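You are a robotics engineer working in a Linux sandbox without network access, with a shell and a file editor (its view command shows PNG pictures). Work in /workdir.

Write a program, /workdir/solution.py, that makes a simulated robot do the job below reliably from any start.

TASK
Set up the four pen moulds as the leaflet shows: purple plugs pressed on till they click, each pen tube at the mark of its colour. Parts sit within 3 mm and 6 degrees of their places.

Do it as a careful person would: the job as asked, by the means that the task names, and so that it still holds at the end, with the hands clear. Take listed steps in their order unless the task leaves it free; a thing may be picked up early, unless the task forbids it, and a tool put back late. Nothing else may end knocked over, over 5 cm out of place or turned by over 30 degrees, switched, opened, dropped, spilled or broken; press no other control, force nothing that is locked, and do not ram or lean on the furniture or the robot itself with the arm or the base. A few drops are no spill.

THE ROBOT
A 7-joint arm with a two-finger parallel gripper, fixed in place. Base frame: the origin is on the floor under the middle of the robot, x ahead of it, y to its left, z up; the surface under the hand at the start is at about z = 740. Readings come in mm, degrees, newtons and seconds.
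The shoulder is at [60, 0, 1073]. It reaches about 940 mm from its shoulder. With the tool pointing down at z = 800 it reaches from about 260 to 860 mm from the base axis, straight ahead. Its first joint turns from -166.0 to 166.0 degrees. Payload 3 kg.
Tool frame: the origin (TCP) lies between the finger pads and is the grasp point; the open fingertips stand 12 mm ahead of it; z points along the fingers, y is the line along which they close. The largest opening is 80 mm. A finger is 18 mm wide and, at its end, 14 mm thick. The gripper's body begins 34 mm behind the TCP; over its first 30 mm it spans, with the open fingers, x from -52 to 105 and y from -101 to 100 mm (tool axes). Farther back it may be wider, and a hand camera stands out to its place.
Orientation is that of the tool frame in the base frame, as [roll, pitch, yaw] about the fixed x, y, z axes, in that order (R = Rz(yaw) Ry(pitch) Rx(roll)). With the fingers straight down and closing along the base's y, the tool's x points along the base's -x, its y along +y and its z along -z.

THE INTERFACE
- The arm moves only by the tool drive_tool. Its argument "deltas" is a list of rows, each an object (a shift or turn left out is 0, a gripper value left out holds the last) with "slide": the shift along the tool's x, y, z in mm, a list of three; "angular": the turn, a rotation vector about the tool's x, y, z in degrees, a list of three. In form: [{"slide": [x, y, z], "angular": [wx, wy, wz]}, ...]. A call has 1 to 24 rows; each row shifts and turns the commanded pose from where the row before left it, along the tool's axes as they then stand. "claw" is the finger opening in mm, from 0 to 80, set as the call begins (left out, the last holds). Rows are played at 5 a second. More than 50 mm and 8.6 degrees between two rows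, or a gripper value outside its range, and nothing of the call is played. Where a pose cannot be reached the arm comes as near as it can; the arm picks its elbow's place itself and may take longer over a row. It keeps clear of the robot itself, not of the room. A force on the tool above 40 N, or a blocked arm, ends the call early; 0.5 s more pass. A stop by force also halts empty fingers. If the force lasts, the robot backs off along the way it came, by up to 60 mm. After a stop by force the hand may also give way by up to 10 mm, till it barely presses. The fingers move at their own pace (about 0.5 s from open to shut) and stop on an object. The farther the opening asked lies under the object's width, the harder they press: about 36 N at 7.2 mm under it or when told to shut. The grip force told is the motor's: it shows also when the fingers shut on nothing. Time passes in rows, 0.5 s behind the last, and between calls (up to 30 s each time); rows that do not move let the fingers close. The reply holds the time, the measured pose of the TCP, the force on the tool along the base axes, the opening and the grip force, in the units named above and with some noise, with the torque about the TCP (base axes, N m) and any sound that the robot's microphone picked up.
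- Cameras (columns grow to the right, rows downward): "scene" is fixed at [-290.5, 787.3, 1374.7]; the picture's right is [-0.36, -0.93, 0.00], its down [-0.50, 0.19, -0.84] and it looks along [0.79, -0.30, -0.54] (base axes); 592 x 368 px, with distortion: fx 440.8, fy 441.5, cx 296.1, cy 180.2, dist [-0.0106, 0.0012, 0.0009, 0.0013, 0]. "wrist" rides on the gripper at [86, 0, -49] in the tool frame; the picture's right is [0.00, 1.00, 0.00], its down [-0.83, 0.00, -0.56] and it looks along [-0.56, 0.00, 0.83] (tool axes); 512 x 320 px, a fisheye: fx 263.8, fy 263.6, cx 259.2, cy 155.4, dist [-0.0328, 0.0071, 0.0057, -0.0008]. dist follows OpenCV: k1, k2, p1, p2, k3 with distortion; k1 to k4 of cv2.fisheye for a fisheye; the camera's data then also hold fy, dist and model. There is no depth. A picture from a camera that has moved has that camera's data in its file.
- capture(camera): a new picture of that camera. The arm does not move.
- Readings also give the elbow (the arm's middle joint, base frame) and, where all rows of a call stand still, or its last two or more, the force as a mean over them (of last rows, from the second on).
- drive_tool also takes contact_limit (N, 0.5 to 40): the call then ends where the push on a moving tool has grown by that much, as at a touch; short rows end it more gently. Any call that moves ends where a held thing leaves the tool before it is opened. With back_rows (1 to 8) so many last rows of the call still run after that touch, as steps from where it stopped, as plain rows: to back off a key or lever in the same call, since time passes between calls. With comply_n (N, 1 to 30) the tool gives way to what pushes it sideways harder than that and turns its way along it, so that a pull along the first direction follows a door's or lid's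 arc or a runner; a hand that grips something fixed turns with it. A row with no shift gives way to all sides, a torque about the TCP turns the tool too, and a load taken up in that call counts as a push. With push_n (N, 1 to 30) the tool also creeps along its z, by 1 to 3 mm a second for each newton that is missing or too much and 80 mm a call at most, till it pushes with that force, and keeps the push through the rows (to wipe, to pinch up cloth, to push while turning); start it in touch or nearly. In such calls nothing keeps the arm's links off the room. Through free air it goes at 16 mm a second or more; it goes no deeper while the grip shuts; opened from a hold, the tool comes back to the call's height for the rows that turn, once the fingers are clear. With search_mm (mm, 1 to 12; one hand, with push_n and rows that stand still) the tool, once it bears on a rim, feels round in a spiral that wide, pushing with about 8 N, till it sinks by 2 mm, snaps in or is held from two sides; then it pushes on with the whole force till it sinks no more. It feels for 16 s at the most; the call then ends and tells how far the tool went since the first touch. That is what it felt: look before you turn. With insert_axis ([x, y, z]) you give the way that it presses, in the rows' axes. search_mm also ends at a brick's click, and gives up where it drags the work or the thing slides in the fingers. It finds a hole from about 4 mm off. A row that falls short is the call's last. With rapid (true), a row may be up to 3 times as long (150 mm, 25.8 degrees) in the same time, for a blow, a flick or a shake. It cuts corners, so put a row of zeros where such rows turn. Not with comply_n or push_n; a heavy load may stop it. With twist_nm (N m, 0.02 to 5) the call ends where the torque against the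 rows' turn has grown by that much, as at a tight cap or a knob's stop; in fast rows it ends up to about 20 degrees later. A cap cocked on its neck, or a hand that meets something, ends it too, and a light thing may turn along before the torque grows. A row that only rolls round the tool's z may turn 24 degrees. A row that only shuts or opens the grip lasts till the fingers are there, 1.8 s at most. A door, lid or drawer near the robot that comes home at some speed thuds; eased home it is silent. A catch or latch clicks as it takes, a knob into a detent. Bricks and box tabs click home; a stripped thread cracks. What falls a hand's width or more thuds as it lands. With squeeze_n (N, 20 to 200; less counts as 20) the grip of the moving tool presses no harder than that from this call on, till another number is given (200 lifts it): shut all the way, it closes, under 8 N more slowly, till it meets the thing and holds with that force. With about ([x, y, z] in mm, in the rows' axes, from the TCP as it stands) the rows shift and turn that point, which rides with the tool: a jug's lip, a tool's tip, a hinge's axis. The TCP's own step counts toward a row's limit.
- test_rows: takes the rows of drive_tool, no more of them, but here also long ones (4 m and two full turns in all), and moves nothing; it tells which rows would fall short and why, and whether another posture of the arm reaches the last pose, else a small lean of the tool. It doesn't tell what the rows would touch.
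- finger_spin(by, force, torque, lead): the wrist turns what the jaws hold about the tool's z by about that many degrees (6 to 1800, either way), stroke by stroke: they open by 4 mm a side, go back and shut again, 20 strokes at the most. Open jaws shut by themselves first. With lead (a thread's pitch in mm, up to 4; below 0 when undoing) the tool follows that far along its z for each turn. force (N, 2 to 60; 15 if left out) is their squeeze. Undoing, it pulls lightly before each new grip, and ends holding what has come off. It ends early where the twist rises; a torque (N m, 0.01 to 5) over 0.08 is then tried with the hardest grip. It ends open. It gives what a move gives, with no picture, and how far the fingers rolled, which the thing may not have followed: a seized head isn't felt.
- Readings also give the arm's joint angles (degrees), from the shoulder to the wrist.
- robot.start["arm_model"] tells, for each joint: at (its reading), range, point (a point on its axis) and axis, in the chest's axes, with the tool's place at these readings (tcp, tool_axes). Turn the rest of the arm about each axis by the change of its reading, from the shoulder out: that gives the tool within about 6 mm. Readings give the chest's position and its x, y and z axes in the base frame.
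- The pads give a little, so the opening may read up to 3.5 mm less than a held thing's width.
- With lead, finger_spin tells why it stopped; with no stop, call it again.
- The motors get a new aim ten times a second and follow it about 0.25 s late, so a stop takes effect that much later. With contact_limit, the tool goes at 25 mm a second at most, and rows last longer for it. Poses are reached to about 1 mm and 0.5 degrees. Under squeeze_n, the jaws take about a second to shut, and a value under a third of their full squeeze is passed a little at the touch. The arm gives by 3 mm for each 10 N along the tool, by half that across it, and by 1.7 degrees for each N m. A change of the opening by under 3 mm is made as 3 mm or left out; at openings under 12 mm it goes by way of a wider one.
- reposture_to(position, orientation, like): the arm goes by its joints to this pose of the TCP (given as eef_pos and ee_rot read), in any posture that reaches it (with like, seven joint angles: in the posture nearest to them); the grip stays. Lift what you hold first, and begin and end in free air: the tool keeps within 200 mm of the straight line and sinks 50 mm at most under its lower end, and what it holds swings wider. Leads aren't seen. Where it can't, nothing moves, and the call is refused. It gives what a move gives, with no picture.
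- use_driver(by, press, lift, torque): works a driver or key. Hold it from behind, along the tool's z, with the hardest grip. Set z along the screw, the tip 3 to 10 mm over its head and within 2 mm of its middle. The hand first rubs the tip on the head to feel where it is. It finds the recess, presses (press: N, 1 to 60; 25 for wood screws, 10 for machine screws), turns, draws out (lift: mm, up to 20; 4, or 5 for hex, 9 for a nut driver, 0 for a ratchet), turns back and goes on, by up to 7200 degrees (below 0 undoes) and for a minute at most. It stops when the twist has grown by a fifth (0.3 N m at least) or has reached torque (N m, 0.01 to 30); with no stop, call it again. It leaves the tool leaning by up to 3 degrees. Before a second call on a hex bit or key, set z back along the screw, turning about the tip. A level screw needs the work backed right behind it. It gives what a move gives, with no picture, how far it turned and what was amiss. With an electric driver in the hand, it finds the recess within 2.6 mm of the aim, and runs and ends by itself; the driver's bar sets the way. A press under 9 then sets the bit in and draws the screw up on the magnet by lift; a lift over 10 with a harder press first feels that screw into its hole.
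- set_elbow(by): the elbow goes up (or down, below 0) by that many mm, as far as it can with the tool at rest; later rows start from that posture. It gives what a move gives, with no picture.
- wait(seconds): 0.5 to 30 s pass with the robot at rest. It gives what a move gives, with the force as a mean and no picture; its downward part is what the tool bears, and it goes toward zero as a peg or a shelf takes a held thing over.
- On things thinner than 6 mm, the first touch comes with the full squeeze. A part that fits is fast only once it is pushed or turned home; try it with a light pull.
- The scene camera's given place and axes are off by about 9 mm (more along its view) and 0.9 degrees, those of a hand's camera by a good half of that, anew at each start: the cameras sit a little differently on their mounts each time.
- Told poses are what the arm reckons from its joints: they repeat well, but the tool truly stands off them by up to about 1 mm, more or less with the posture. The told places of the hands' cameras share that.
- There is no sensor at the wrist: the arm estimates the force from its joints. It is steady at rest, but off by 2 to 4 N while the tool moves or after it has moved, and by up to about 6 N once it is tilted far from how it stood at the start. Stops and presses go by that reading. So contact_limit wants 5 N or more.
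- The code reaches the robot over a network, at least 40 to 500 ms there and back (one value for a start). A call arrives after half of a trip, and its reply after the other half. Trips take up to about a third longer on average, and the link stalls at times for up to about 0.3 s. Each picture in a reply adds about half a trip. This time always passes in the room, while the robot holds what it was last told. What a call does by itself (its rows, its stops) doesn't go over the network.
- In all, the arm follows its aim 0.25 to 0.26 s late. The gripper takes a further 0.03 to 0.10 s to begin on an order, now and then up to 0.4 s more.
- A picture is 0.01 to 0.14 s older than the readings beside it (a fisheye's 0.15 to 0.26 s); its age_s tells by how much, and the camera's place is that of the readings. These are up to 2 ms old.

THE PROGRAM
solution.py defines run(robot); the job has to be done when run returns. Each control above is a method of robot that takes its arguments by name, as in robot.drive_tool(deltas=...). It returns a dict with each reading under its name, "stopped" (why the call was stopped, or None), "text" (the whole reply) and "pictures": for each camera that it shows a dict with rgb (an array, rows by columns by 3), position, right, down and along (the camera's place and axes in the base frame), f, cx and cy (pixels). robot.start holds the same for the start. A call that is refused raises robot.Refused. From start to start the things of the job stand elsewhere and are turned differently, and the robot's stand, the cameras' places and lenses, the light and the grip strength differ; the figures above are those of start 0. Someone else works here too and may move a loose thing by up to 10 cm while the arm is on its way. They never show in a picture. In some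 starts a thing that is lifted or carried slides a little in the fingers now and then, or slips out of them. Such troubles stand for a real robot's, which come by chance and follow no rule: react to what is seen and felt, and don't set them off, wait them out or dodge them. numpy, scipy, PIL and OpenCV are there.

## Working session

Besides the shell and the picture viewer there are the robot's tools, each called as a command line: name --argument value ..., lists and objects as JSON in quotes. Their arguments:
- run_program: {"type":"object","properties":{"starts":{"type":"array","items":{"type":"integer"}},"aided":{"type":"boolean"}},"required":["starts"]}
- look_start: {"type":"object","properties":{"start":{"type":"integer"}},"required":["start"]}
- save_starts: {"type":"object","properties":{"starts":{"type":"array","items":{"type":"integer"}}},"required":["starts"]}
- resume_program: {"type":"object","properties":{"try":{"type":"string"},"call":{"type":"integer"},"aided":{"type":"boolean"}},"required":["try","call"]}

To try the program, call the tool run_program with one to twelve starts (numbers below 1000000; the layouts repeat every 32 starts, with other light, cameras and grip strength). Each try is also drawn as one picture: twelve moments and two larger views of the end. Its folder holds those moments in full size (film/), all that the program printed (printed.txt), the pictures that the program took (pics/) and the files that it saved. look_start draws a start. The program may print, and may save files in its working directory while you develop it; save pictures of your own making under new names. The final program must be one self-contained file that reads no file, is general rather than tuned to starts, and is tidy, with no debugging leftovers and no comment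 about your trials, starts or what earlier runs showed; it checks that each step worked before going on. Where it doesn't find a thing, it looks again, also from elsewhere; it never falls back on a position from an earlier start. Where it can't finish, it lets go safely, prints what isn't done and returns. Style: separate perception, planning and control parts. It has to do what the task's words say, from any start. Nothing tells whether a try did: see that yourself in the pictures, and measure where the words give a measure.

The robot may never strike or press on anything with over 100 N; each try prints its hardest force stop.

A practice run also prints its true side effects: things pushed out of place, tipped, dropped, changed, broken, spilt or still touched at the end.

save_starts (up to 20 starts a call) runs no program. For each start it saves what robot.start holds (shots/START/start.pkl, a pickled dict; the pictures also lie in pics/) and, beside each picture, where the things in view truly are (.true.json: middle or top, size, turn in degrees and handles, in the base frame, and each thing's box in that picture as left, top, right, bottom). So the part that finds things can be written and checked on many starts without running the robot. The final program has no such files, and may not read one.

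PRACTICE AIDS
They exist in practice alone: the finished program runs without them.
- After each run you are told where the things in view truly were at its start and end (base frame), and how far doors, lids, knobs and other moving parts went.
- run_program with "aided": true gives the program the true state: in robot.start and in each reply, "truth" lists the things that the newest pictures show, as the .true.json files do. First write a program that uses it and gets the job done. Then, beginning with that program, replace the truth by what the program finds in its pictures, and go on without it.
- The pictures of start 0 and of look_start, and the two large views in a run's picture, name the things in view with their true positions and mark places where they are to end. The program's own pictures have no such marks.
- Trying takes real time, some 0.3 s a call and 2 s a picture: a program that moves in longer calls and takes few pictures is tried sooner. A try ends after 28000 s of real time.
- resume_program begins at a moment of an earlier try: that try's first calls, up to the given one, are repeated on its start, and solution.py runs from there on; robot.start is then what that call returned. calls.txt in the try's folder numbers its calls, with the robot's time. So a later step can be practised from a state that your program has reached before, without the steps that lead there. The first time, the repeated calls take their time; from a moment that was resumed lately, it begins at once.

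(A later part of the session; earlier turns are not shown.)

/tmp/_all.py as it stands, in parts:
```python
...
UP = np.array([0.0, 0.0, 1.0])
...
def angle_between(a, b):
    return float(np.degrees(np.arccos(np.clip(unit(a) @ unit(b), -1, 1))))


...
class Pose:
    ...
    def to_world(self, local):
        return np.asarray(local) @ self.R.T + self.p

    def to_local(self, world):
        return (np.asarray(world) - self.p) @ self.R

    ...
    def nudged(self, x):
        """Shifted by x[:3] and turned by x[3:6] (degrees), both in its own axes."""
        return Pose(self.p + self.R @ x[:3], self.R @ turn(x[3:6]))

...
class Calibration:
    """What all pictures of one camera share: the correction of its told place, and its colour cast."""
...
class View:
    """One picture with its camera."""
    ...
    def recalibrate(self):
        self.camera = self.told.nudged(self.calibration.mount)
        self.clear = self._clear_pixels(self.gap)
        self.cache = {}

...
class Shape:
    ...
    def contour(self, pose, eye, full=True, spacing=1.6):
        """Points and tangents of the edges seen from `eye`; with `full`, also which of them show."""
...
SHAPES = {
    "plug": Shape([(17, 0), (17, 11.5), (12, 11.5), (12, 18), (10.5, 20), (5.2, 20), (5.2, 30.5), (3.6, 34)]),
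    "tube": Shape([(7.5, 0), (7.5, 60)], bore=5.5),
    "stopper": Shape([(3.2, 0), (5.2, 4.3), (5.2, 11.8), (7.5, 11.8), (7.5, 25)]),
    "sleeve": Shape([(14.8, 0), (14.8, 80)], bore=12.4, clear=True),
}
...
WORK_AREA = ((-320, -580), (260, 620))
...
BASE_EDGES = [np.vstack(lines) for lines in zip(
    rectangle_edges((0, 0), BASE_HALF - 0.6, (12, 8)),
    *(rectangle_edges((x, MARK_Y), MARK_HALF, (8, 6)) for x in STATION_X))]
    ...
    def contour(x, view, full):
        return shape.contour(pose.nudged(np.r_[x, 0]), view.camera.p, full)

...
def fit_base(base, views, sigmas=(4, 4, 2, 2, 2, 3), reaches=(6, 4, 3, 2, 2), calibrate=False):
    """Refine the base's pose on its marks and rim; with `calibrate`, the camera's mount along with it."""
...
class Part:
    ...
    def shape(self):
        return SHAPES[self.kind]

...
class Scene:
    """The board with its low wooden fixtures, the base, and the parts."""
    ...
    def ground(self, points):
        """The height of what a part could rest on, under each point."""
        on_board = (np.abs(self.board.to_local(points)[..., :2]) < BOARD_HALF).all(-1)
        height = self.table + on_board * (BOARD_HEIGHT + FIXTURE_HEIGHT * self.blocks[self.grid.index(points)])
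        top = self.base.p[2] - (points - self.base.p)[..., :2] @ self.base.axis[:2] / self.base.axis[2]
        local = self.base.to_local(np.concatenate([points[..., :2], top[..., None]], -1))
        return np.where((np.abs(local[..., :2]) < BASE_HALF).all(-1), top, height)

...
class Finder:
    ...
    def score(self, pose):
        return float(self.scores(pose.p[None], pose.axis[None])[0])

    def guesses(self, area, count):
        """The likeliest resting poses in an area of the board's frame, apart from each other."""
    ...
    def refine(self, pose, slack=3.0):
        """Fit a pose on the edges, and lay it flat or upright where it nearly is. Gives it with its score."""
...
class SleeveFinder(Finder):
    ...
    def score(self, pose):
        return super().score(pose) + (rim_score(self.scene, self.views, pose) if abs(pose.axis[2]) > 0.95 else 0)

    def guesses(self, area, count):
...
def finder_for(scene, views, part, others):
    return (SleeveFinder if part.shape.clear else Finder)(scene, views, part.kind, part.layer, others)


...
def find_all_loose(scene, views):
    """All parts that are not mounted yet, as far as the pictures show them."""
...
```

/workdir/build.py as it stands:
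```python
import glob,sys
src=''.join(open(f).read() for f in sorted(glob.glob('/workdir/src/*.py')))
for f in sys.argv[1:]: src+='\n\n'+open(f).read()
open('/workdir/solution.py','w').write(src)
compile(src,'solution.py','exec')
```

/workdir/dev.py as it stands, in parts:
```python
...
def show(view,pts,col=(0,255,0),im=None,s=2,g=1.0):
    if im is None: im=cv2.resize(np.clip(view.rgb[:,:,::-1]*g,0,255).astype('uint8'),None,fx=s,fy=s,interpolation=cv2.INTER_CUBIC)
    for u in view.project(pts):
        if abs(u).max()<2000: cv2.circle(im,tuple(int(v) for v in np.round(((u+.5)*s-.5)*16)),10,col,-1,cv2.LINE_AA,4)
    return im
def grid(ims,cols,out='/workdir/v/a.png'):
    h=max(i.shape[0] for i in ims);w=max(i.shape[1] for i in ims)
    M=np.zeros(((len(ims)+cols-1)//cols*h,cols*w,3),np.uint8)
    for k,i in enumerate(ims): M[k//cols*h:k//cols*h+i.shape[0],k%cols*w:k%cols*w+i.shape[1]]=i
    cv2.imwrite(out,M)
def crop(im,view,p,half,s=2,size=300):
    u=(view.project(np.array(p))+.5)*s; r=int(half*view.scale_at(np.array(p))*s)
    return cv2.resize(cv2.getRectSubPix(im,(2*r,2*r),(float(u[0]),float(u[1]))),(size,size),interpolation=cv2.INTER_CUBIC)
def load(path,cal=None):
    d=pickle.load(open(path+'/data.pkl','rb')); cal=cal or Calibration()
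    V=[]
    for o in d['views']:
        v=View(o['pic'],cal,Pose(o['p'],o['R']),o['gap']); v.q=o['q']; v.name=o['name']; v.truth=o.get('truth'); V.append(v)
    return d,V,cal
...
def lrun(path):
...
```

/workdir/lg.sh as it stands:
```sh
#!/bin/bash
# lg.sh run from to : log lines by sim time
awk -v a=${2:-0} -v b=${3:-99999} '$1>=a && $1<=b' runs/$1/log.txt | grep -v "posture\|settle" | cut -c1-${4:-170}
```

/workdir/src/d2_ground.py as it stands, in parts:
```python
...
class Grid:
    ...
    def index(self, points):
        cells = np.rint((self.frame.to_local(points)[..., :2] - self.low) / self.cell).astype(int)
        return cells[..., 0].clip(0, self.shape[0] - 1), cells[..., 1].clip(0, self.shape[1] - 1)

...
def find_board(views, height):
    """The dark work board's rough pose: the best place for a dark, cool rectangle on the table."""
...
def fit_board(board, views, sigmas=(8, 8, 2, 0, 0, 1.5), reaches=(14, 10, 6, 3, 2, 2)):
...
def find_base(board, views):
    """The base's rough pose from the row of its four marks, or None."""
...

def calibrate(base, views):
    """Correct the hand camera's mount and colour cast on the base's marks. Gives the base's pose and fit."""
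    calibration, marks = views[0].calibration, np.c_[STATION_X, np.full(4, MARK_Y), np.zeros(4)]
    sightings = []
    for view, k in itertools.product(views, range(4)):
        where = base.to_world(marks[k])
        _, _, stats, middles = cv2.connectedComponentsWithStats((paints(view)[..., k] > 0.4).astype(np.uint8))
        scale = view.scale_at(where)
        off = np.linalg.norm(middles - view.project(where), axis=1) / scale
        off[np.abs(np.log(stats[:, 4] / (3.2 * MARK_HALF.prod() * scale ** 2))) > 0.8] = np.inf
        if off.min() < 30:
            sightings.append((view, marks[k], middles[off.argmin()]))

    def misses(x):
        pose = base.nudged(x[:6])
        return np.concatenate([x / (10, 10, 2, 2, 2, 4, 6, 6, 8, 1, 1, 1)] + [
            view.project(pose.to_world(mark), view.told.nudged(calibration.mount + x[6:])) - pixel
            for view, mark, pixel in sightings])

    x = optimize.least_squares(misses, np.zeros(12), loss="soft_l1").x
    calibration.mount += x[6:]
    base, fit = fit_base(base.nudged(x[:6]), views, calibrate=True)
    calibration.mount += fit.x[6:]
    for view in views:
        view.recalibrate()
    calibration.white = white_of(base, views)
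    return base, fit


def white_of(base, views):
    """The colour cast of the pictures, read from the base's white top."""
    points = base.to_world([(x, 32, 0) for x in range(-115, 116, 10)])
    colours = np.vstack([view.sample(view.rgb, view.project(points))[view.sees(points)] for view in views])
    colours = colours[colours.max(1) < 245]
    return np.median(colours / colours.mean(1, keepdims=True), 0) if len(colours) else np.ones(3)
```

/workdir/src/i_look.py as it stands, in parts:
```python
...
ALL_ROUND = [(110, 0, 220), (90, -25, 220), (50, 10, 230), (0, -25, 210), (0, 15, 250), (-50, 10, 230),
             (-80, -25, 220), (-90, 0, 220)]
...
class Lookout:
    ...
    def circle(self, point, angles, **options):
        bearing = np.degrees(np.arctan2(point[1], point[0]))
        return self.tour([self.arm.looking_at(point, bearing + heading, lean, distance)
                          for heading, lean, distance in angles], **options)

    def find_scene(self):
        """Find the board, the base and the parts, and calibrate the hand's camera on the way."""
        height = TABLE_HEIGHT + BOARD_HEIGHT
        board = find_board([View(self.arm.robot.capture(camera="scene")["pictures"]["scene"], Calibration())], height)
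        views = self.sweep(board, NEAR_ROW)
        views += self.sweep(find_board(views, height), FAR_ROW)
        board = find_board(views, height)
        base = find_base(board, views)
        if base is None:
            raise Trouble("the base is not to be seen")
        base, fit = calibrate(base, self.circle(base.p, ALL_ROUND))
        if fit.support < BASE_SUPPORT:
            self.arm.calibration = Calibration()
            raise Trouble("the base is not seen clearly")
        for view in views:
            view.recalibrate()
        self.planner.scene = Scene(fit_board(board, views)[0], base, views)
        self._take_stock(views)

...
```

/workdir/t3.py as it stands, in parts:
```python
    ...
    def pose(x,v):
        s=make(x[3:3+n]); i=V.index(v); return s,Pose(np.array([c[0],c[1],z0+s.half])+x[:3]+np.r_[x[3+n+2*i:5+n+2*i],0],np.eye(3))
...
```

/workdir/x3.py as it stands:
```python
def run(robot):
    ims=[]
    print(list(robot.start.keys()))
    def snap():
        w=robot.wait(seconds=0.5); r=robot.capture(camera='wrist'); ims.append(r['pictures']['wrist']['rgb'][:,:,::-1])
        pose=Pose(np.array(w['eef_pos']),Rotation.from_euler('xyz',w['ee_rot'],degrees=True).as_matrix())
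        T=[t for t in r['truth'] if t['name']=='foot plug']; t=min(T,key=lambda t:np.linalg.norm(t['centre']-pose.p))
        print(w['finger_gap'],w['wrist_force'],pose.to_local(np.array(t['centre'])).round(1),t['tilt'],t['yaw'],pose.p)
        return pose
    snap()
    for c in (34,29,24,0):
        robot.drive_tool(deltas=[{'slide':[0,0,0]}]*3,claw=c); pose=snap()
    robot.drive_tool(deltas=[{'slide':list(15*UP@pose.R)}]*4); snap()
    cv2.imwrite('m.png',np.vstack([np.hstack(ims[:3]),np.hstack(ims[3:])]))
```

```bash
cd /workdir && for r in 016_start6 016_start7; do grep "TASK\|TROUBLE\|RESEAT\|REPOS\|SLID\|STOCK\|again\| gap [0-9.]*$" runs/$r/log.txt | cut -c1-150 | awk '/no tube could/{n++} n<1' ; echo; done
```

```text
   80 c58 STOCK v10 pl0.87 pl0.81 pl0.68 pl0.54 tu0.73 tu0.71 tu0.63 tu0.67 st1.04 st0.99 st0.89 st0.64 sl1.11 sl0.92 sl0.83 sl0.65
   80 c58 TASK plug tilt 0 at [-13. 271.] r700 -> 0 slant 0 lean 0/0 cost 0.0+0.2+0.1 open 32
  104 c64    again v20 plug 1.05 [-0.4  0.1  0. ] tilt 0 err [-0.7 -0.3  0.2] tilt 0
  112 c68    gap 22.6
  147 c95 TASK plug tilt 0 at [ 52. 183.] r733 -> 1 slant 0 lean 0/0 cost 0.0+0.0+0.1 open 32
  157 c101    again v26 plug 1.05 [-0.6  0.6  0.1] tilt 0 err [ 44.4 -45.3   0.1] tilt 0
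  164 c104    gap 22.6
  193 c126 TASK plug tilt 29 at [-115.  211.] r583 -> 2 slant 0 lean 29/0 cost 0.0+0.3+0.1 open 32
  211 c133    again v32 plug 1.04 [ 0.2  0.5 -0.7] tilt 31 err [-0.2  0.4 -0.5] tilt 30
  218 c136    gap 14.4
  220 c137 TROUBLE the fingers have missed the plug
  236 c147    again v35 plug 0.77 [-0.   0.3  0.2] tilt 29 err [-0.2 -0.4 -0.4] tilt 30
  236 c147 TASK plug tilt 28 at [-115.  212.] r583 -> 2 slant 0 lean 28/0 cost 0.0+0.2+0.1 open 32
  248 c153    again v37 plug 0.85 [-0.6  0.2  0.2] tilt 29 err [-0.8 -0.2 -0.2] tilt 30
  255 c156    gap 14.4
  257 c157 TROUBLE the fingers have missed the plug
  274 c168    again v40 plug 0.78 [ 0.3  0.4 -0.1] tilt 29 err [ 0.5  0.2 -0.3] tilt 30
  274 c168 TASK plug tilt 29 at [-115.  212.] r584 -> 2 slant 0 lean 29/0 cost 0.0+0.4+0.1 open 32
  286 c174    again v42 plug 1.03 [-0.4 -0.4 -0.5] tilt 31 err [ 0.1 -0.2 -0.8] tilt 30
  294 c178    gap 14.4
  296 c179 TROUBLE the fingers have missed the plug
  310 c189    again v45 plug 1.13 [90.7 84.6  6.7] tilt 0 err [-0.1 -0.6 -0.1] tilt 0
  310 c189 TASK plug tilt 0 at [  9. 208.] r698 -> 2 slant 0 lean 0/0 cost 0.0+0.0+0.1 open 32
  321 c195    again v47 plug 1.07 [-0.1  0.2  0.2] tilt 0 err [-0.2 -0.4  0.2] tilt 0
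  328 c198    gap 22.6
  362 c224 TASK green tube tilt 0 at [ 31. 303.] r753 -> None slant 0 lean 0/0 cost 0.0+0.0+0.0 open 25
  374 c230    again v53 green tube 0.81 [ 0.5  0.9 -0.1] tilt 0 err [0.3 0.3 0.2] tilt 0
  380 c233    gap 15.2
  420 c252    again v57 green tube 0.37 [0.5 0.2 0. ] tilt 0 err [1.  0.6 0.2] tilt 0
  420 c252 TASK plug tilt 119 at [ 57. 253.] r759 -> None slant 97 lean 25/49 cost 0.1+0.4+2.0 open 44
  437 c259    again v59 plug 1.10 [ 0.7 -7.3  5.2] tilt 0 err [-0.3  0.1  0.2] tilt 0
  437 c259 TASK plug tilt 0 at [ 52. 247.] r752 -> 3 slant 0 lean 0/0 cost 0.0+0.0+0.1 open 32
  457 c267    again v61 plug 1.04 [-0.3  0.2 -0.1] tilt 0 err [-0.6  0.3  0.1] tilt 0
  463 c270    gap 22.6
  508 c302 TASK blue tube tilt 0 at [-80. 297.] r651 -> 3 slant 0 lean 0/0 cost 0.0+0.0+-0.0 open 25
  519 c308    again v70 blue tube 0.79 [ 0.5  0.6 -0.1] tilt 0 err [-0.5 -0.2  0.2] tilt 0
  525 c311    gap 15.2
  631 c408 TROUBLE the tube does not go on
  666 c425    again v76 blue tube 0.09 [ 22.5   4.1 -39.6] tilt 90 err [ 21.6   6.2 -22.3] tilt 0
  710 c458 STOCK v87 tu0.74 tu0.66 st0.94 st0.94 st0.92 st0.72 sl1.10 sl0.86 sl0.86 sl0.65
  710 c458 TASK red tube tilt 0 at [ 27. 406.] r798 -> 0 slant 0 lean 0/1 cost 0.0+0.0+-0.0 open 25
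  730 c464    again v89 red tube 0.88 [-0.3 -0.2  0.1] tilt 0 err [-0.2  0.4  0.2] tilt 0
  736 c467    gap 15.2
  757 c482 TASK yellow tube tilt 0 at [-56. 429.] r742 -> 1 slant 0 lean 0/1 cost 0.0+0.0+-0.0 open 25
  768 c488    again v95 yellow tube 0.97 [-0.1  0.3  0.2] tilt 0 err [0.4 0.4 0.3] tilt 0
  776 c492    gap 14.8
  797 c507 TASK None
  872 c564 STOCK v118 st0.99 st0.96 st0.83 st0.56 sl1.07 sl0.82 sl0.76 sl0.71

   89 c55 STOCK v10 pl0.85 pl0.68 pl0.64 pl0.51 tu0.69 tu0.50 tu0.56 tu0.43 st1.09 st0.91 st0.88 st0.62 sl0.94 sl0.75 sl0.71 sl0.68
   89 c55 TASK plug tilt 0 at [ 52. 183.] r684 -> 0 slant 0 lean 0/0 cost 0.0+0.0+0.1 open 32
  114 c61    again v19 plug 1.06 [ 0.1 -0.6  0. ] tilt 0 err [-0.4  0.4  0.3] tilt 0
  122 c64    gap 22.8
  157 c87 TASK plug tilt 33 at [-115.  211.] r537 -> 1 slant 0 lean 33/0 cost 0.0+0.7+0.1 open 32
  173 c94    again v25 plug 1.03 [ 0.8  0.4 -0.8] tilt 34 err [-0.5  0.7 -0.5] tilt 33
  181 c97    gap 22.4
  219 c119 TASK plug tilt 32 at [-114.  145.] r515 -> None slant -30 lean 12/22 cost 0.1+0.3+0.2 open 44
  233 c125    again v31 plug 1.03 [ 0.9 -0.4 -1.1] tilt 34 err [-0.2  1.2 -0.5] tilt 33
  233 c125 TASK plug tilt 34 at [-113.  145.] r516 -> None slant 37 lean 14/29 cost 0.1+0.6+0.2 open 44
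  251 c132    again v33 plug 0.78 [ 1.2 -4.5  0.3] tilt 33 err [ 1.1 -3.3 -0.2] tilt 33
  251 c132 TASK plug tilt 32 at [-112.  140.] r515 -> None slant 29 lean 12/22 cost 0.1+0.1+0.2 open 44
  268 c139    again v35 plug 0.95 [-1.4  4.2 -0.1] tilt 33 err [-0.3  0.9 -0.3] tilt 33
  268 c139 TASK plug tilt 32 at [-113.  144.] r515 -> None slant -30 lean 12/22 cost 0.1+0.6+0.2 open 44
  285 c146    again v37 plug 1.02 [ 0.1  0.2 -0.7] tilt 34 err [-0.3  1.1 -1. ] tilt 33
  295 c150    gap 21.1
  335 c168    again v41 plug 1.04 [-2.3 -0.2 -3.5] tilt 0 err [-0.2  0.9 -0.1] tilt 0
  335 c168 TASK plug tilt 0 at [-157.  320.] r556 -> 2 slant 0 lean 0/0 cost 0.0+0.0+0.1 open 32
  349 c174    again v43 plug 1.05 [-0.2 -0.1  0.1] tilt 0 err [-0.4  0.7 -0. ] tilt 0
  356 c177    gap 22.4
  389 c198 TASK plug tilt 119 at [ 41. 242.] r693 -> None slant -75 lean 46/35 cost 0.1+0.7+1.3 open 44
  401 c204    again v49 plug 0.60 [ -1.5 -10.2   1. ] tilt 120 err [ 5.2 -5.9 -4.1] tilt 0
  401 c204 TASK plug tilt 119 at [ 40. 231.] r688 -> None slant -67 lean 52/27 cost 0.1+0.6+1.2 open 44
  416 c211    again v51 plug 0.47 [ 0.8 10.  -9.2] tilt 136 err [  6.    4.1 -13.3] tilt 0
  416 c211 TASK None
  433 c221    again v54 plug 0.88 [-6.1 -3.4 13.2] tilt 0 err [-0.1  0.7 -0.1] tilt 0
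  433 c221 TROUBLE no plug could be taken
  433 c221 TASK plug tilt 0 at [ 34. 238.] r685 -> 3 slant 0 lean 0/0 cost 0.0+0.0+0.1 open 32
  445 c227    again v56 plug 0.98 [ 0.2 -0.1  0.2] tilt 0 err [0.1 0.6 0.1] tilt 0
  453 c230    gap 22.4
  503 c261 TASK green tube tilt 0 at [ 32. 318.] r716 -> 2 slant 0 lean 0/0 cost 0.0+0.0+-0.0 open 25
  516 c267    again v65 green tube 0.73 [-0.1 -0.3 -0. ] tilt 0 err [-0.1  0.7  0.2] tilt 0
  523 c270    gap 14.9
  552 c290 TASK red tube tilt 0 at [ 68. 380.] r777 -> 0 slant 0 lean 0/0 cost 0.0+0.0+0.0 open 25
  565 c296    again v71 red tube 0.79 [ 0.2 -0.6 -0. ] tilt 0 err [-0.1  0.7  0.2] tilt 0
  574 c300    gap 14.9
  598 c315 TASK blue tube tilt 0 at [-12. 313.] r675 -> 3 slant 0 lean 0/0 cost 0.0+0.0+-0.0 open 25
  611 c321    again v77 blue tube 0.83 [ 0.  -0.3 -0.3] tilt 0 err [-0.2  0.7  0.1] tilt 0
  620 c325    gap 15.2
  624 c328    held v78 [0.3 0.2 2.3] turn [ 0.2  5.5 -0. ] 0.62 gap 14.9 tube true [-1.  -0.   9.6] tilt 0/0 OFF SLID
  630 c332    held v79 [-2.3  0.3 -0.4] turn [ 0.1 -0.9  0. ] 0.58 gap 14.9 tube true [ 0.2 -0.2  7.1] tilt 6/0 OFF SLID
  770 c435 TROUBLE the tube does not go on
  801 c450    again v83 blue tube 0.10 [ 3.4  0.8 -7.3] tilt 0 err [0.4 0.8 0.2] tilt 0
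  853 c483 STOCK v94 tu0.50 st1.11 st0.99 st0.93 st0.62 sl0.94 sl0.73 sl0.72 sl0.71
  853 c483 TASK yellow tube tilt 89 at [-77. 451.] r700 -> 1 slant -52 lean 37/51 cost 0.0+0.5+0.6 open 25
  876 c489    again v96 yellow tube 0.89 [ 1.  -0.5 -0.2] tilt 90 err [-0.8  0.9 -0.4] tilt 90
  882 c492    gap 14.5
  923 c513 TASK None
 1026 c574 STOCK v121 st1.17 st1.08 st0.99 st0.58 sl0.96 sl0.88 sl0.81 sl0.70
```

```bash
cd /workdir && cat > ed.py <<'EOF'
def sub(f,a,b,n=1):
    f='/workdir/src/'+f if not f.startswith('/') else f
    s=open(f).read(); assert s.count(a)>=1,(f,a); assert n==0 or s.count(a)==n,(f,a,s.count(a)); open(f,'w').write(s.replace(a,b))
def block(f,a,b,new):
    f='/workdir/src/'+f; s=open(f).read(); i=s.index(a); j=s.index(b,i) if b else len(s); open(f,'w').write(s[:i]+new+s[j:])
EOF
python3 - <<'EOF'
from ed import *
sub('d2_ground.py','''def calibrate(base, views):
    """Correct the hand camera's mount and colour cast on the base's marks. Gives the base's pose and fit."""''','''def calibrate(base, views, side_views):
    """Correct the hand camera's mount and colour cast on the base's marks. Gives the base's pose and fit.

    `views` look straight at the base; `side_views`, which have it off their middle, tell the camera's roll.
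    """''')
sub('d2_ground.py','''    base, fit = fit_base(base.nudged(x[:6]), views, calibrate=True)
    calibration.mount += fit.x[6:]
    for view in views:
        view.recalibrate()
    calibration.white = white_of(base, views)
''','''    base = base.nudged(x[:6])
    for chosen in (views, views + side_views):
        base, fit = fit_base(base, chosen, calibrate=True)
        calibration.mount += fit.x[6:]
    for view in views + side_views:
        view.recalibrate()
    calibration.white = white_of(base, views)
''')
sub('i_look.py','calibrate(base, self.circle(base.p, ALL_ROUND))','calibrate(base, self.circle(base.p, ALL_ROUND), views)')
sub('i_look.py','''        for view in views:
            view.recalibrate()
''','')
EOF
cat >> dev.py <<'EOF'
NAME={'plug':'foot plug','tube':'pen tube','stopper':'top stopper','sleeve':'clear sleeve'}
def redo(r):
    "re-run the first survey of a run offline"
    d=pickle.load(open(r+'/data.pkl','rb')); V=d['views']; cal=Calibration()
    n=min(j for j,o in enumerate(V) if o['name']!='tour') if V[0]['name']=='tour' else len(V)
    views=[View(o['pic'],cal,Pose(o['p'],o['R']),o['gap']) for o in V[:n]]
    s=V[n]['scene']; k=next(j for j in range(n) if np.linalg.norm(V[j]['p'][:2]-s['base'][0][:2])<200 and j>=9 and abs(np.linalg.norm(np.cross(views[j].told.axis,s['base'][0]-views[j].told.p)))<45 and j>=n-8)
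    sw,cl=views[:k],views[k:]; board=find_board(sw,752.); base,fit=calibrate(find_base(board,sw),cl,sw)
    sc=Scene(fit_board(board,sw)[0],base,sw)
    T={}
    for o in V[:n]:
        for t in o['truth'] or []: T[t['name'],tuple(np.round(np.array(t['centre'])/8))]=t
    return d,sc,sw,cl,list(T.values())
EOF
cat > t30.py <<'EOF'
from dev import *
for r in sys.argv[1:]:
    d,sc,sw,cl,T=redo(r); t=time.time()
    P=find_all_loose(sc,sw); s=''
    for p in P:
        c=[t for t in T if t['name']==NAME[p.kind]]; t=min(c,key=lambda t:np.linalg.norm(t['centre']-p.pose.p)); e=np.linalg.norm(t['centre']-p.pose.p)
        da=abs(t['tilt']-p.tilt); da=min(da,abs(180-t['tilt']-p.tilt)) if p.shape.bore else da
        s+=' %s%.2f'%(p.kind[:2],p.score)+('' if e<3.5 and da<6 else '(%.0fmm %d/%d)'%(e,p.tilt,t['tilt']))
    print(r[5:],len(P),int(sc.blocks.sum()*4),s)
EOF
time python3 t30.py runs/016_* runs/012_start25 runs/013_start8
```

```text
016_start0 16 9748  pl0.91 pl0.90 pl0.88(64mm 0/0) pl0.87 tu0.75 tu0.87 tu0.81 tu0.58 st1.20 st1.18 st0.87 st0.63 sl1.11 sl1.02 sl0.88 sl0.84
016_start19 16 9696  pl0.96 pl0.87 pl0.87(119mm 0/0) pl0.86 tu0.66 tu0.83 tu0.64 tu0.67 st1.07 st0.83 st0.73 st0.61 sl1.33 sl1.06 sl0.84 sl0.77
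016_start3 16 9596  pl0.93 pl0.86(101mm 0/0) pl0.86 pl0.80 tu0.76 tu0.90 tu0.68 tu0.73 st1.16 st1.01 st0.90 st0.85 sl0.99 sl0.93 sl0.82 sl0.61
016_start30 16 9804  pl0.86 pl0.85 pl0.79(61mm 0/0) pl0.78 tu0.58 tu0.70 tu0.71 tu0.64(4mm 89/90) st0.99 st0.84 st0.84 st0.75 sl1.15 sl0.79 sl0.78 sl0.76
016_start6 16 9656  pl0.87 pl0.82(65mm 0/0) pl0.68 pl0.51(9mm 119/0) tu0.73 tu0.71 tu0.62 tu0.66 st1.03 st0.99 st0.91 st0.64 sl1.12 sl0.90 sl0.81 sl0.66
016_start7 16 10036  pl0.84 pl0.67 pl0.56(15mm 119/33) pl0.53(8mm 119/0) tu0.69 tu0.50 tu0.54 tu0.42 st1.09 st0.88 st0.87 st0.63 sl0.95 sl0.75 sl0.71 sl0.68
012_start25 16 9740  pl0.93 pl0.90 pl0.89(56mm 0/0) pl0.82 tu0.72 tu1.03 tu0.70 tu0.65 st1.00 st0.97 st0.89 st0.83 sl1.29 sl1.06 sl0.89 sl0.89
013_start8 16 9728  pl0.89 pl0.87 pl0.84(143mm 0/0) pl0.81 tu0.74 tu0.83 tu0.62 tu0.57 st1.06 st0.87 st0.71 st0.69 sl1.15 sl0.80 sl0.75 sl0.69
real	1m46.940s
user	1m47.455s
sys	0m1.067s
```

```bash
cd /workdir && cat > t31.py <<'EOF'
from dev import *
ims=[]
for r,c in (('runs/016_start6',(52,247)),('runs/016_start7',(34,238))):
    d,sc,sw,cl,T=redo(r); F=finder_for(sc,sw,Part('plug',None),[])
    G=F.guesses(WORK_AREA,5)
    for g in G:
        p,s=F.refine(g); print(sc.board.to_local(g.p).round(),round(angle_between(g.axis,UP)),'%.2f'%F.score(g),'->',sc.board.to_local(p.p).round(),round(angle_between(p.axis,UP)),'%.2f'%s)
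    p=sc.board@Pose(np.r_[c,17.],np.eye(3)); print('true',F.score(p),F.refine(p)[1],sc.ground(p.p)-sc.board.p[2])
    m=np.dstack([sc.blocks*255,sc.fixtures*255,sc.fixtures*0]).astype('uint8'); cv2.circle(m,(int((c[1]+420)/2),int((c[0]+100)/2)),8,(0,0,255),1); ims.append(cv2.resize(m,None,fx=2,fy=2))
grid(ims,1)
EOF
python3 t31.py
```

```text
[ 52. 182.  17.] 0 0.70 -> [ 52. 183.  17.] 0 0.82
[-14. 272.  17.] 0 0.67 -> [-13. 271.  17.] 0 0.87
[-11. 275.  12.] 120 0.66 -> [-10. 279.   6.] 126 0.37
[ 52. 242.  12.] 120 0.65 -> [ 53. 240.  12.] 120 0.51
[ 55. 254.  12.] 120 0.65 -> [ 57. 253.  12.] 120 0.51
[ 52. 254.  12.] 120 0.64 -> [ 51. 256.  11.] 120 0.49
[ 46. 185.  12.] 120 0.63 -> [ 45. 186.  12.] 120 0.56
[-14. 275.  12.] 120 0.63 -> [-16. 280.  11.] 120 0.50
[ 55. 179.  12.] 120 0.61 -> [ 55. 181.  12.] 120 0.51
[-110.  221.   -0.] 120 0.59 -> [-109.  219.   -0.] 120 0.58
[-116.  212.   12.] 33 0.64 -> [-115.  211.   11.] 30 0.68
[-110.  203.   -0.] 120 0.58 -> [-109.  204.   -0.] 120 0.53
[-110.  203.   12.] 33 0.57 -> [-112.  205.   11.] 31 0.41
[ 43. 236.  12.] 120 0.44 -> [ 45. 236.  12.] 120 0.26
[ 49. 233.  12.] 120 0.41 -> [ 47. 233.  13.] 113 0.18
true 0.6460764245227101 0.7773664235710528 0.0
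[ 31. 242.  12.] 120 0.67 -> [ 29. 243.  12.] 120 0.42
[ 52. 182.  17.] 0 0.67 -> [ 52. 183.  17.] 0 0.84
[ 40. 239.  12.] 120 0.65 -> [ 40. 237.  12.] 120 0.53
[ 40. 242.  12.] 120 0.65 -> [ 41. 240.  12.] 120 0.53
[ 46. 185.  12.] 120 0.63 -> [ 45. 186.   9.] 127 0.32
[ 46. 188.  12.] 120 0.63 -> [ 47. 188.  10.] 127 0.32
[-110.  140.   12.] 33 0.65 -> [-112.  139.   13.] 34 0.65
[-113.  146.   12.] 33 0.64 -> [-114.  145.   12.] 33 0.67
[-104.  143.   12.] 120 0.57 -> [-105.  144.   10.] 118 0.30
[-110.  215.   12.] 33 0.62 -> [-112.  217.   11.] 34 0.41
[-110.  203.   12.] 33 0.61 -> [-112.  205.   11.] 33 0.38
[-104.  209.   12.] 120 0.55 -> [-108.  211.   13.] 120 0.46
[-110.  221.   -0.] 120 0.53 -> [-108.  220.   -0.] 120 0.56
[ 19. 239.  12.] 120 0.47 -> [ 19. 239.  12.] 120 0.28
[-116.  221.   -0.] 120 0.41 -> [-115.  220.    0.] 120 0.41
true 0.6247076351502495 0.8013267544075202 0.0
```

View /workdir/v/a.png

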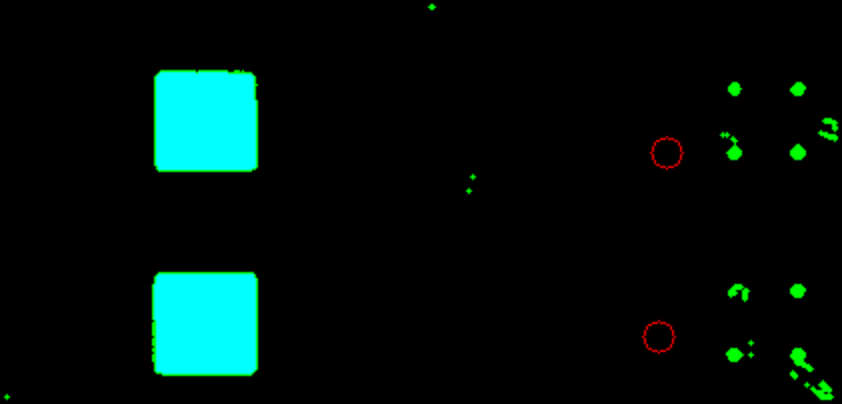

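```bash
cd /workdir && ./lg.sh 016_start6 520 560 140 | head -30; cat > t32.py <<'EOF'
from dev import *
ims=[]
for r,I,p in (('016_start6',(55,56,57),(293,417,770)),('016_start6',(74,75,76),(181,528,770)),('016_start7',(81,82,83),(453,328,770)),('016_start3',(85,86,87),(617,95,770))):
    d,view,scene=lrun('runs/'+r)
    for i in I:
        v=view(i); ims.append(crop(show(v,np.zeros((0,3))),v,p,45,size=200))
d,view,scene=lrun('runs/016_start6'); v=view(73); sc=scene(73)
im=show(v,sc.base.to_world(BASE_EDGES[0]),(255,0,0))
for p in sc.parts:
    c=p.shape.contour(p.pose,v.camera.p,spacing=2); show(v,c[0][c[2]],(0,255,0),im)
c=SHAPES[v.grip.kind].contour(v.tool@v.grip.held,v.camera.p,spacing=3); show(v,c[0][c[2]],(0,255,255),im)
grid(ims,6); a=cv2.imread('v/a.png'); cv2.imwrite('v/a.png',np.vstack([a,np.pad(im,((0,0),(0,176),(0,0)))]))
EOF
python3 t32.py
```

```text
  524 c310    feel [-0.1  0.2 -1. ] F [ 1.  -0.3  1.6] ang 0.1
  525 c311    gap 15.2
  528 c314    held v71 [-0.4  0.7  0. ] turn [0.3 4.  0. ] 0.58 gap 14.4 tube true [ 0.1 -0.5 17.3] tilt 1/0 OFF 
  532 c317    held v72 [-0.7  0.4  0.1] turn [0.4 1.7 0. ] 0.60 gap 14.4 tube true [ 0.4  0.1 17.2] tilt 1/0 OFF 
  532 c317    base v72 [ 0.1 -0.   0.   0.   0.  -0.1] 0.91 83
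  537 c320    held v73 [-0.9  0.4  0.4] turn [0.3 1.1 0. ] 0.62 gap 14.4 tube true [ 0.1 -0.5 17.4] tilt 1/0 OFF 
  537 c320    base v73 [ 0.   0.   0.   0.   0.  -0.1] 0.86 64
  539 c322    feel [ 0.3  0.4 17. ] F [-0.4 -0.3  0.9] ang 0.3
  543 c325    push went 0.2 side [0.1 0.4] F [-0.8  0.1 12.3]
  547 c329    feel [ 0.6  0.7 17. ] F [ 0.6 -1.5  1.2] ang 0.3
  549 c331    push went 0.2 side [-0.1  0.2] F [-1.2 -2.3 11.4]
  554 c336    feel [ 0.7  0.5 17.3] F [ 0.4 -0.8  1. ] ang 0.3
  556 c338    push went 0.2 side [0.3 0.3] F [-0.1 -0.4 11.6]
```

View /workdir/v/a.png

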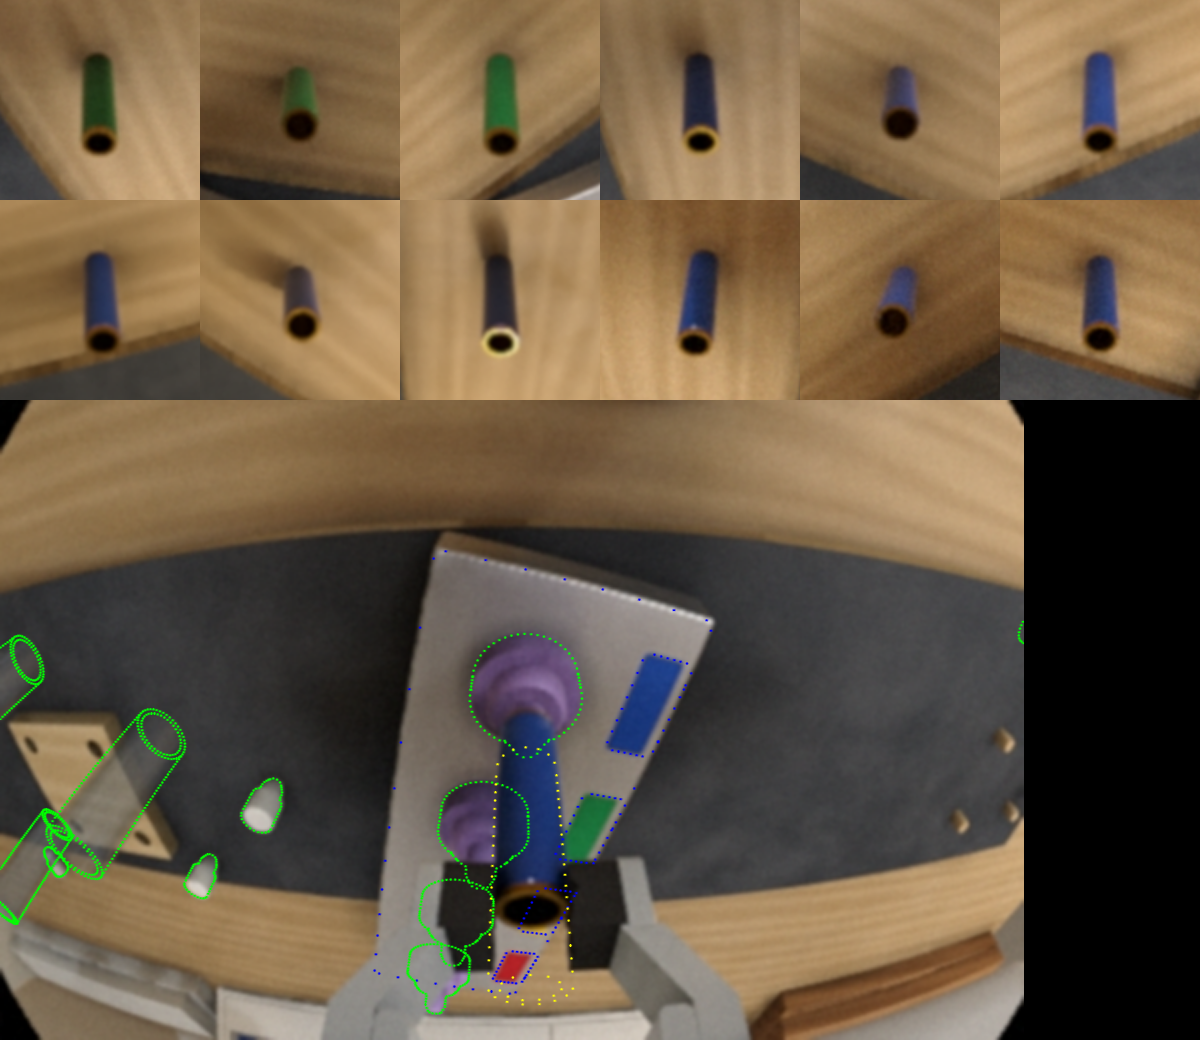

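```bash
cd /workdir && grep -H "OFF\|SLID\|leaves\|left the\|stopped" runs/016_start{0,19,30,7}/log.txt | grep -v "true \[ *-\?[0-9]\{2,3\}\.[0-9] \|true \[.* [0-9]\{3\}\." | cut -c10-200 | sed 's/log.txt://' | head -30; ./lg.sh 016_start6 205 221; sed -i 's/for c in (34,29,24,0)/for c in (27,23,19,0)/' x3.py; python3 build.py x3.py
```

```text
start0/  749 c478    held v116 [-4.  -0.3  3.7] turn [-0.7  3.3  0. ] 0.47 gap 28.8 sleeve true [-0.2 -0.6  0.6] tilt 1/0  SLID
start0/  754 c482    held v117 [ 4.   0.2 -4.8] turn [-0.6 -2.5 -0. ] 0.56 gap 28.8 sleeve true [ 3.7 -0.2 -3.5] tilt 4/0 OFF SLID
start30/  405 c209    stopped: stopped in row 7: the held thing left the tool; the commanded pose is now the measured one [0.6, 1.3, -0.6] 0.0
start30/  730 c374    stopped: stopped in row 9: the held thing left the tool; the commanded pose is now the measured one [1.4, 1.3, 0.4] 0.0
start7/  624 c328    held v78 [0.3 0.2 2.3] turn [ 0.2  5.5 -0. ] 0.62 gap 14.9 tube true [-1.  -0.   9.6] tilt 0/0 OFF SLID
start7/  630 c332    held v79 [-2.3  0.3 -0.4] turn [ 0.1 -0.9  0. ] 0.58 gap 14.9 tube true [ 0.2 -0.2  7.1] tilt 6/0 OFF SLID
start7/  636 c335    held v80 [-0.3  0.2  0.3] turn [ 0.3  4.1 -0. ] 0.47 gap 14.9 tube true [2.1 0.2 7.4] tilt 6/0 OFF 
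  211 c133    again v32 plug 1.04 [ 0.2  0.5 -0.7] tilt 31 err [-0.2  0.4 -0.5] tilt 30
  217 c135    feel [-0.4  0.   1.1] F [ 1.2 -1.4 -1.3] ang 0.3
  218 c136    gap 14.4
  220 c137 TROUBLE the fingers have missed the plug
```

resume_program --try "016_start6" --call 135 --aided true

```text
start 6: the program ran to its end; ended at 231 s after 17 calls; force stops 0; side effects: pm plug1 is still touched; picture: runs/017_start6/film.png
truly, at the start (base frame, mm): pen mould base middle [471.0, 509.0, 766.0], turned -150.0 degrees; pen tube middle [191.0, 775.0, 782.0], turned 103.0 degrees; top stopper middle [790.0, 311.0, 747.0], turned 136.0 degrees; clear sleeve middle [547.0, 361.0, 792.0], turned -70.0 degrees; pen tube middle [115.0, 733.0, 770.0], turned -176.0 degrees; top stopper middle [834.0, 219.0, 747.0], turned 52.0 degrees; clear sleeve middle [678.0, 221.0, 792.0], turned -19.0 degrees; pen tube middle [266.0, 706.0, 782.0], turned -46.0 degrees; top stopper middle [615.0, 419.0, 764.0], turned 145.0 degrees; clear sleeve middle [578.0, 265.0, 792.0], turned -145.0 degrees; pen tube middle [192.0, 622.0, 782.0], turned 138.0 degrees; top stopper middle [525.0, 421.0, 764.0], turned -78.0 degrees; clear sleeve middle [715.0, 310.0, 792.0], turned 165.0 degrees; foot plug middle [258.0, 652.0, 769.0], turned -136.0 degrees; foot plug middle [228.0, 537.0, 763.0], turned -56.0 degrees; foot plug middle [320.0, 681.0, 769.0], turned 45.0 degrees
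truly, at the end (base frame, mm): pen mould base middle [472.0, 510.0, 766.0], turned -150.0 degrees; pen tube middle [191.0, 775.0, 782.0], turned 103.0 degrees; top stopper middle [790.0, 311.0, 747.0], turned 136.0 degrees; clear sleeve middle [547.0, 361.0, 792.0], turned -70.0 degrees; pen tube middle [115.0, 733.0, 770.0], turned -176.0 degrees; top stopper middle [834.0, 219.0, 747.0], turned 52.0 degrees; clear sleeve middle [678.0, 221.0, 792.0], turned -19.0 degrees; pen tube middle [266.0, 706.0, 782.0], turned -46.0 degrees; top stopper middle [615.0, 419.0, 764.0], turned 145.0 degrees; clear sleeve middle [578.0, 265.0, 792.0], turned -145.0 degrees; pen tube middle [193.0, 622.0, 782.0], turned 138.0 degrees; top stopper middle [525.0, 421.0, 764.0], turned -78.0 degrees; clear sleeve middle [715.0, 310.0, 792.0], turned 165.0 degrees; foot plug middle [556.0, 550.0, 789.0], turned 179.0 degrees; foot plug middle [228.0, 537.0, 822.0], turned -57.0 degrees; foot plug middle [321.0, 681.0, 769.0], turned 45.0 degrees
['stopped', 'text', 'time_s', 'eef_pos', 'ee_rot', 'wrist_force', 'ft_torque', 'finger_gap', 'grasp_force', 'joint angles', 'elbow', "joints allow a turn about the tool's z of", 'chest position', 'chest axes', 'truth', 'pictures', 'arm_model']
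32.8 [1.1, -1.4, -1.3] [-0.4  0.4  7.5] 30 -56.0 [225.1 534.7 769.5]
26.5 [0.8, -0.9, 1.4] [-0.3  0.2  7.3] 30 -56.0 [225.3 534.6 769.4]
23.0 [1.1, -0.9, 1.3] [-0.3  0.2  7.3] 30 -56.0 [225.3 534.6 769.4]
19.9 [1.1, -0.9, 1.5] [-0.3  0.3  7.3] 30 -56.0 [225.2 534.7 769.3]
14.8 [1.1, -0.9, 1.4] [-0.3  0.3  7.3] 30 -57.0 [225.2 534.7 769.3]
14.8 [1.2, 1.5, -0.5] [-0.3 -0.2  7.4] 30 -57.0 [225.6 534.4 828.5]
```

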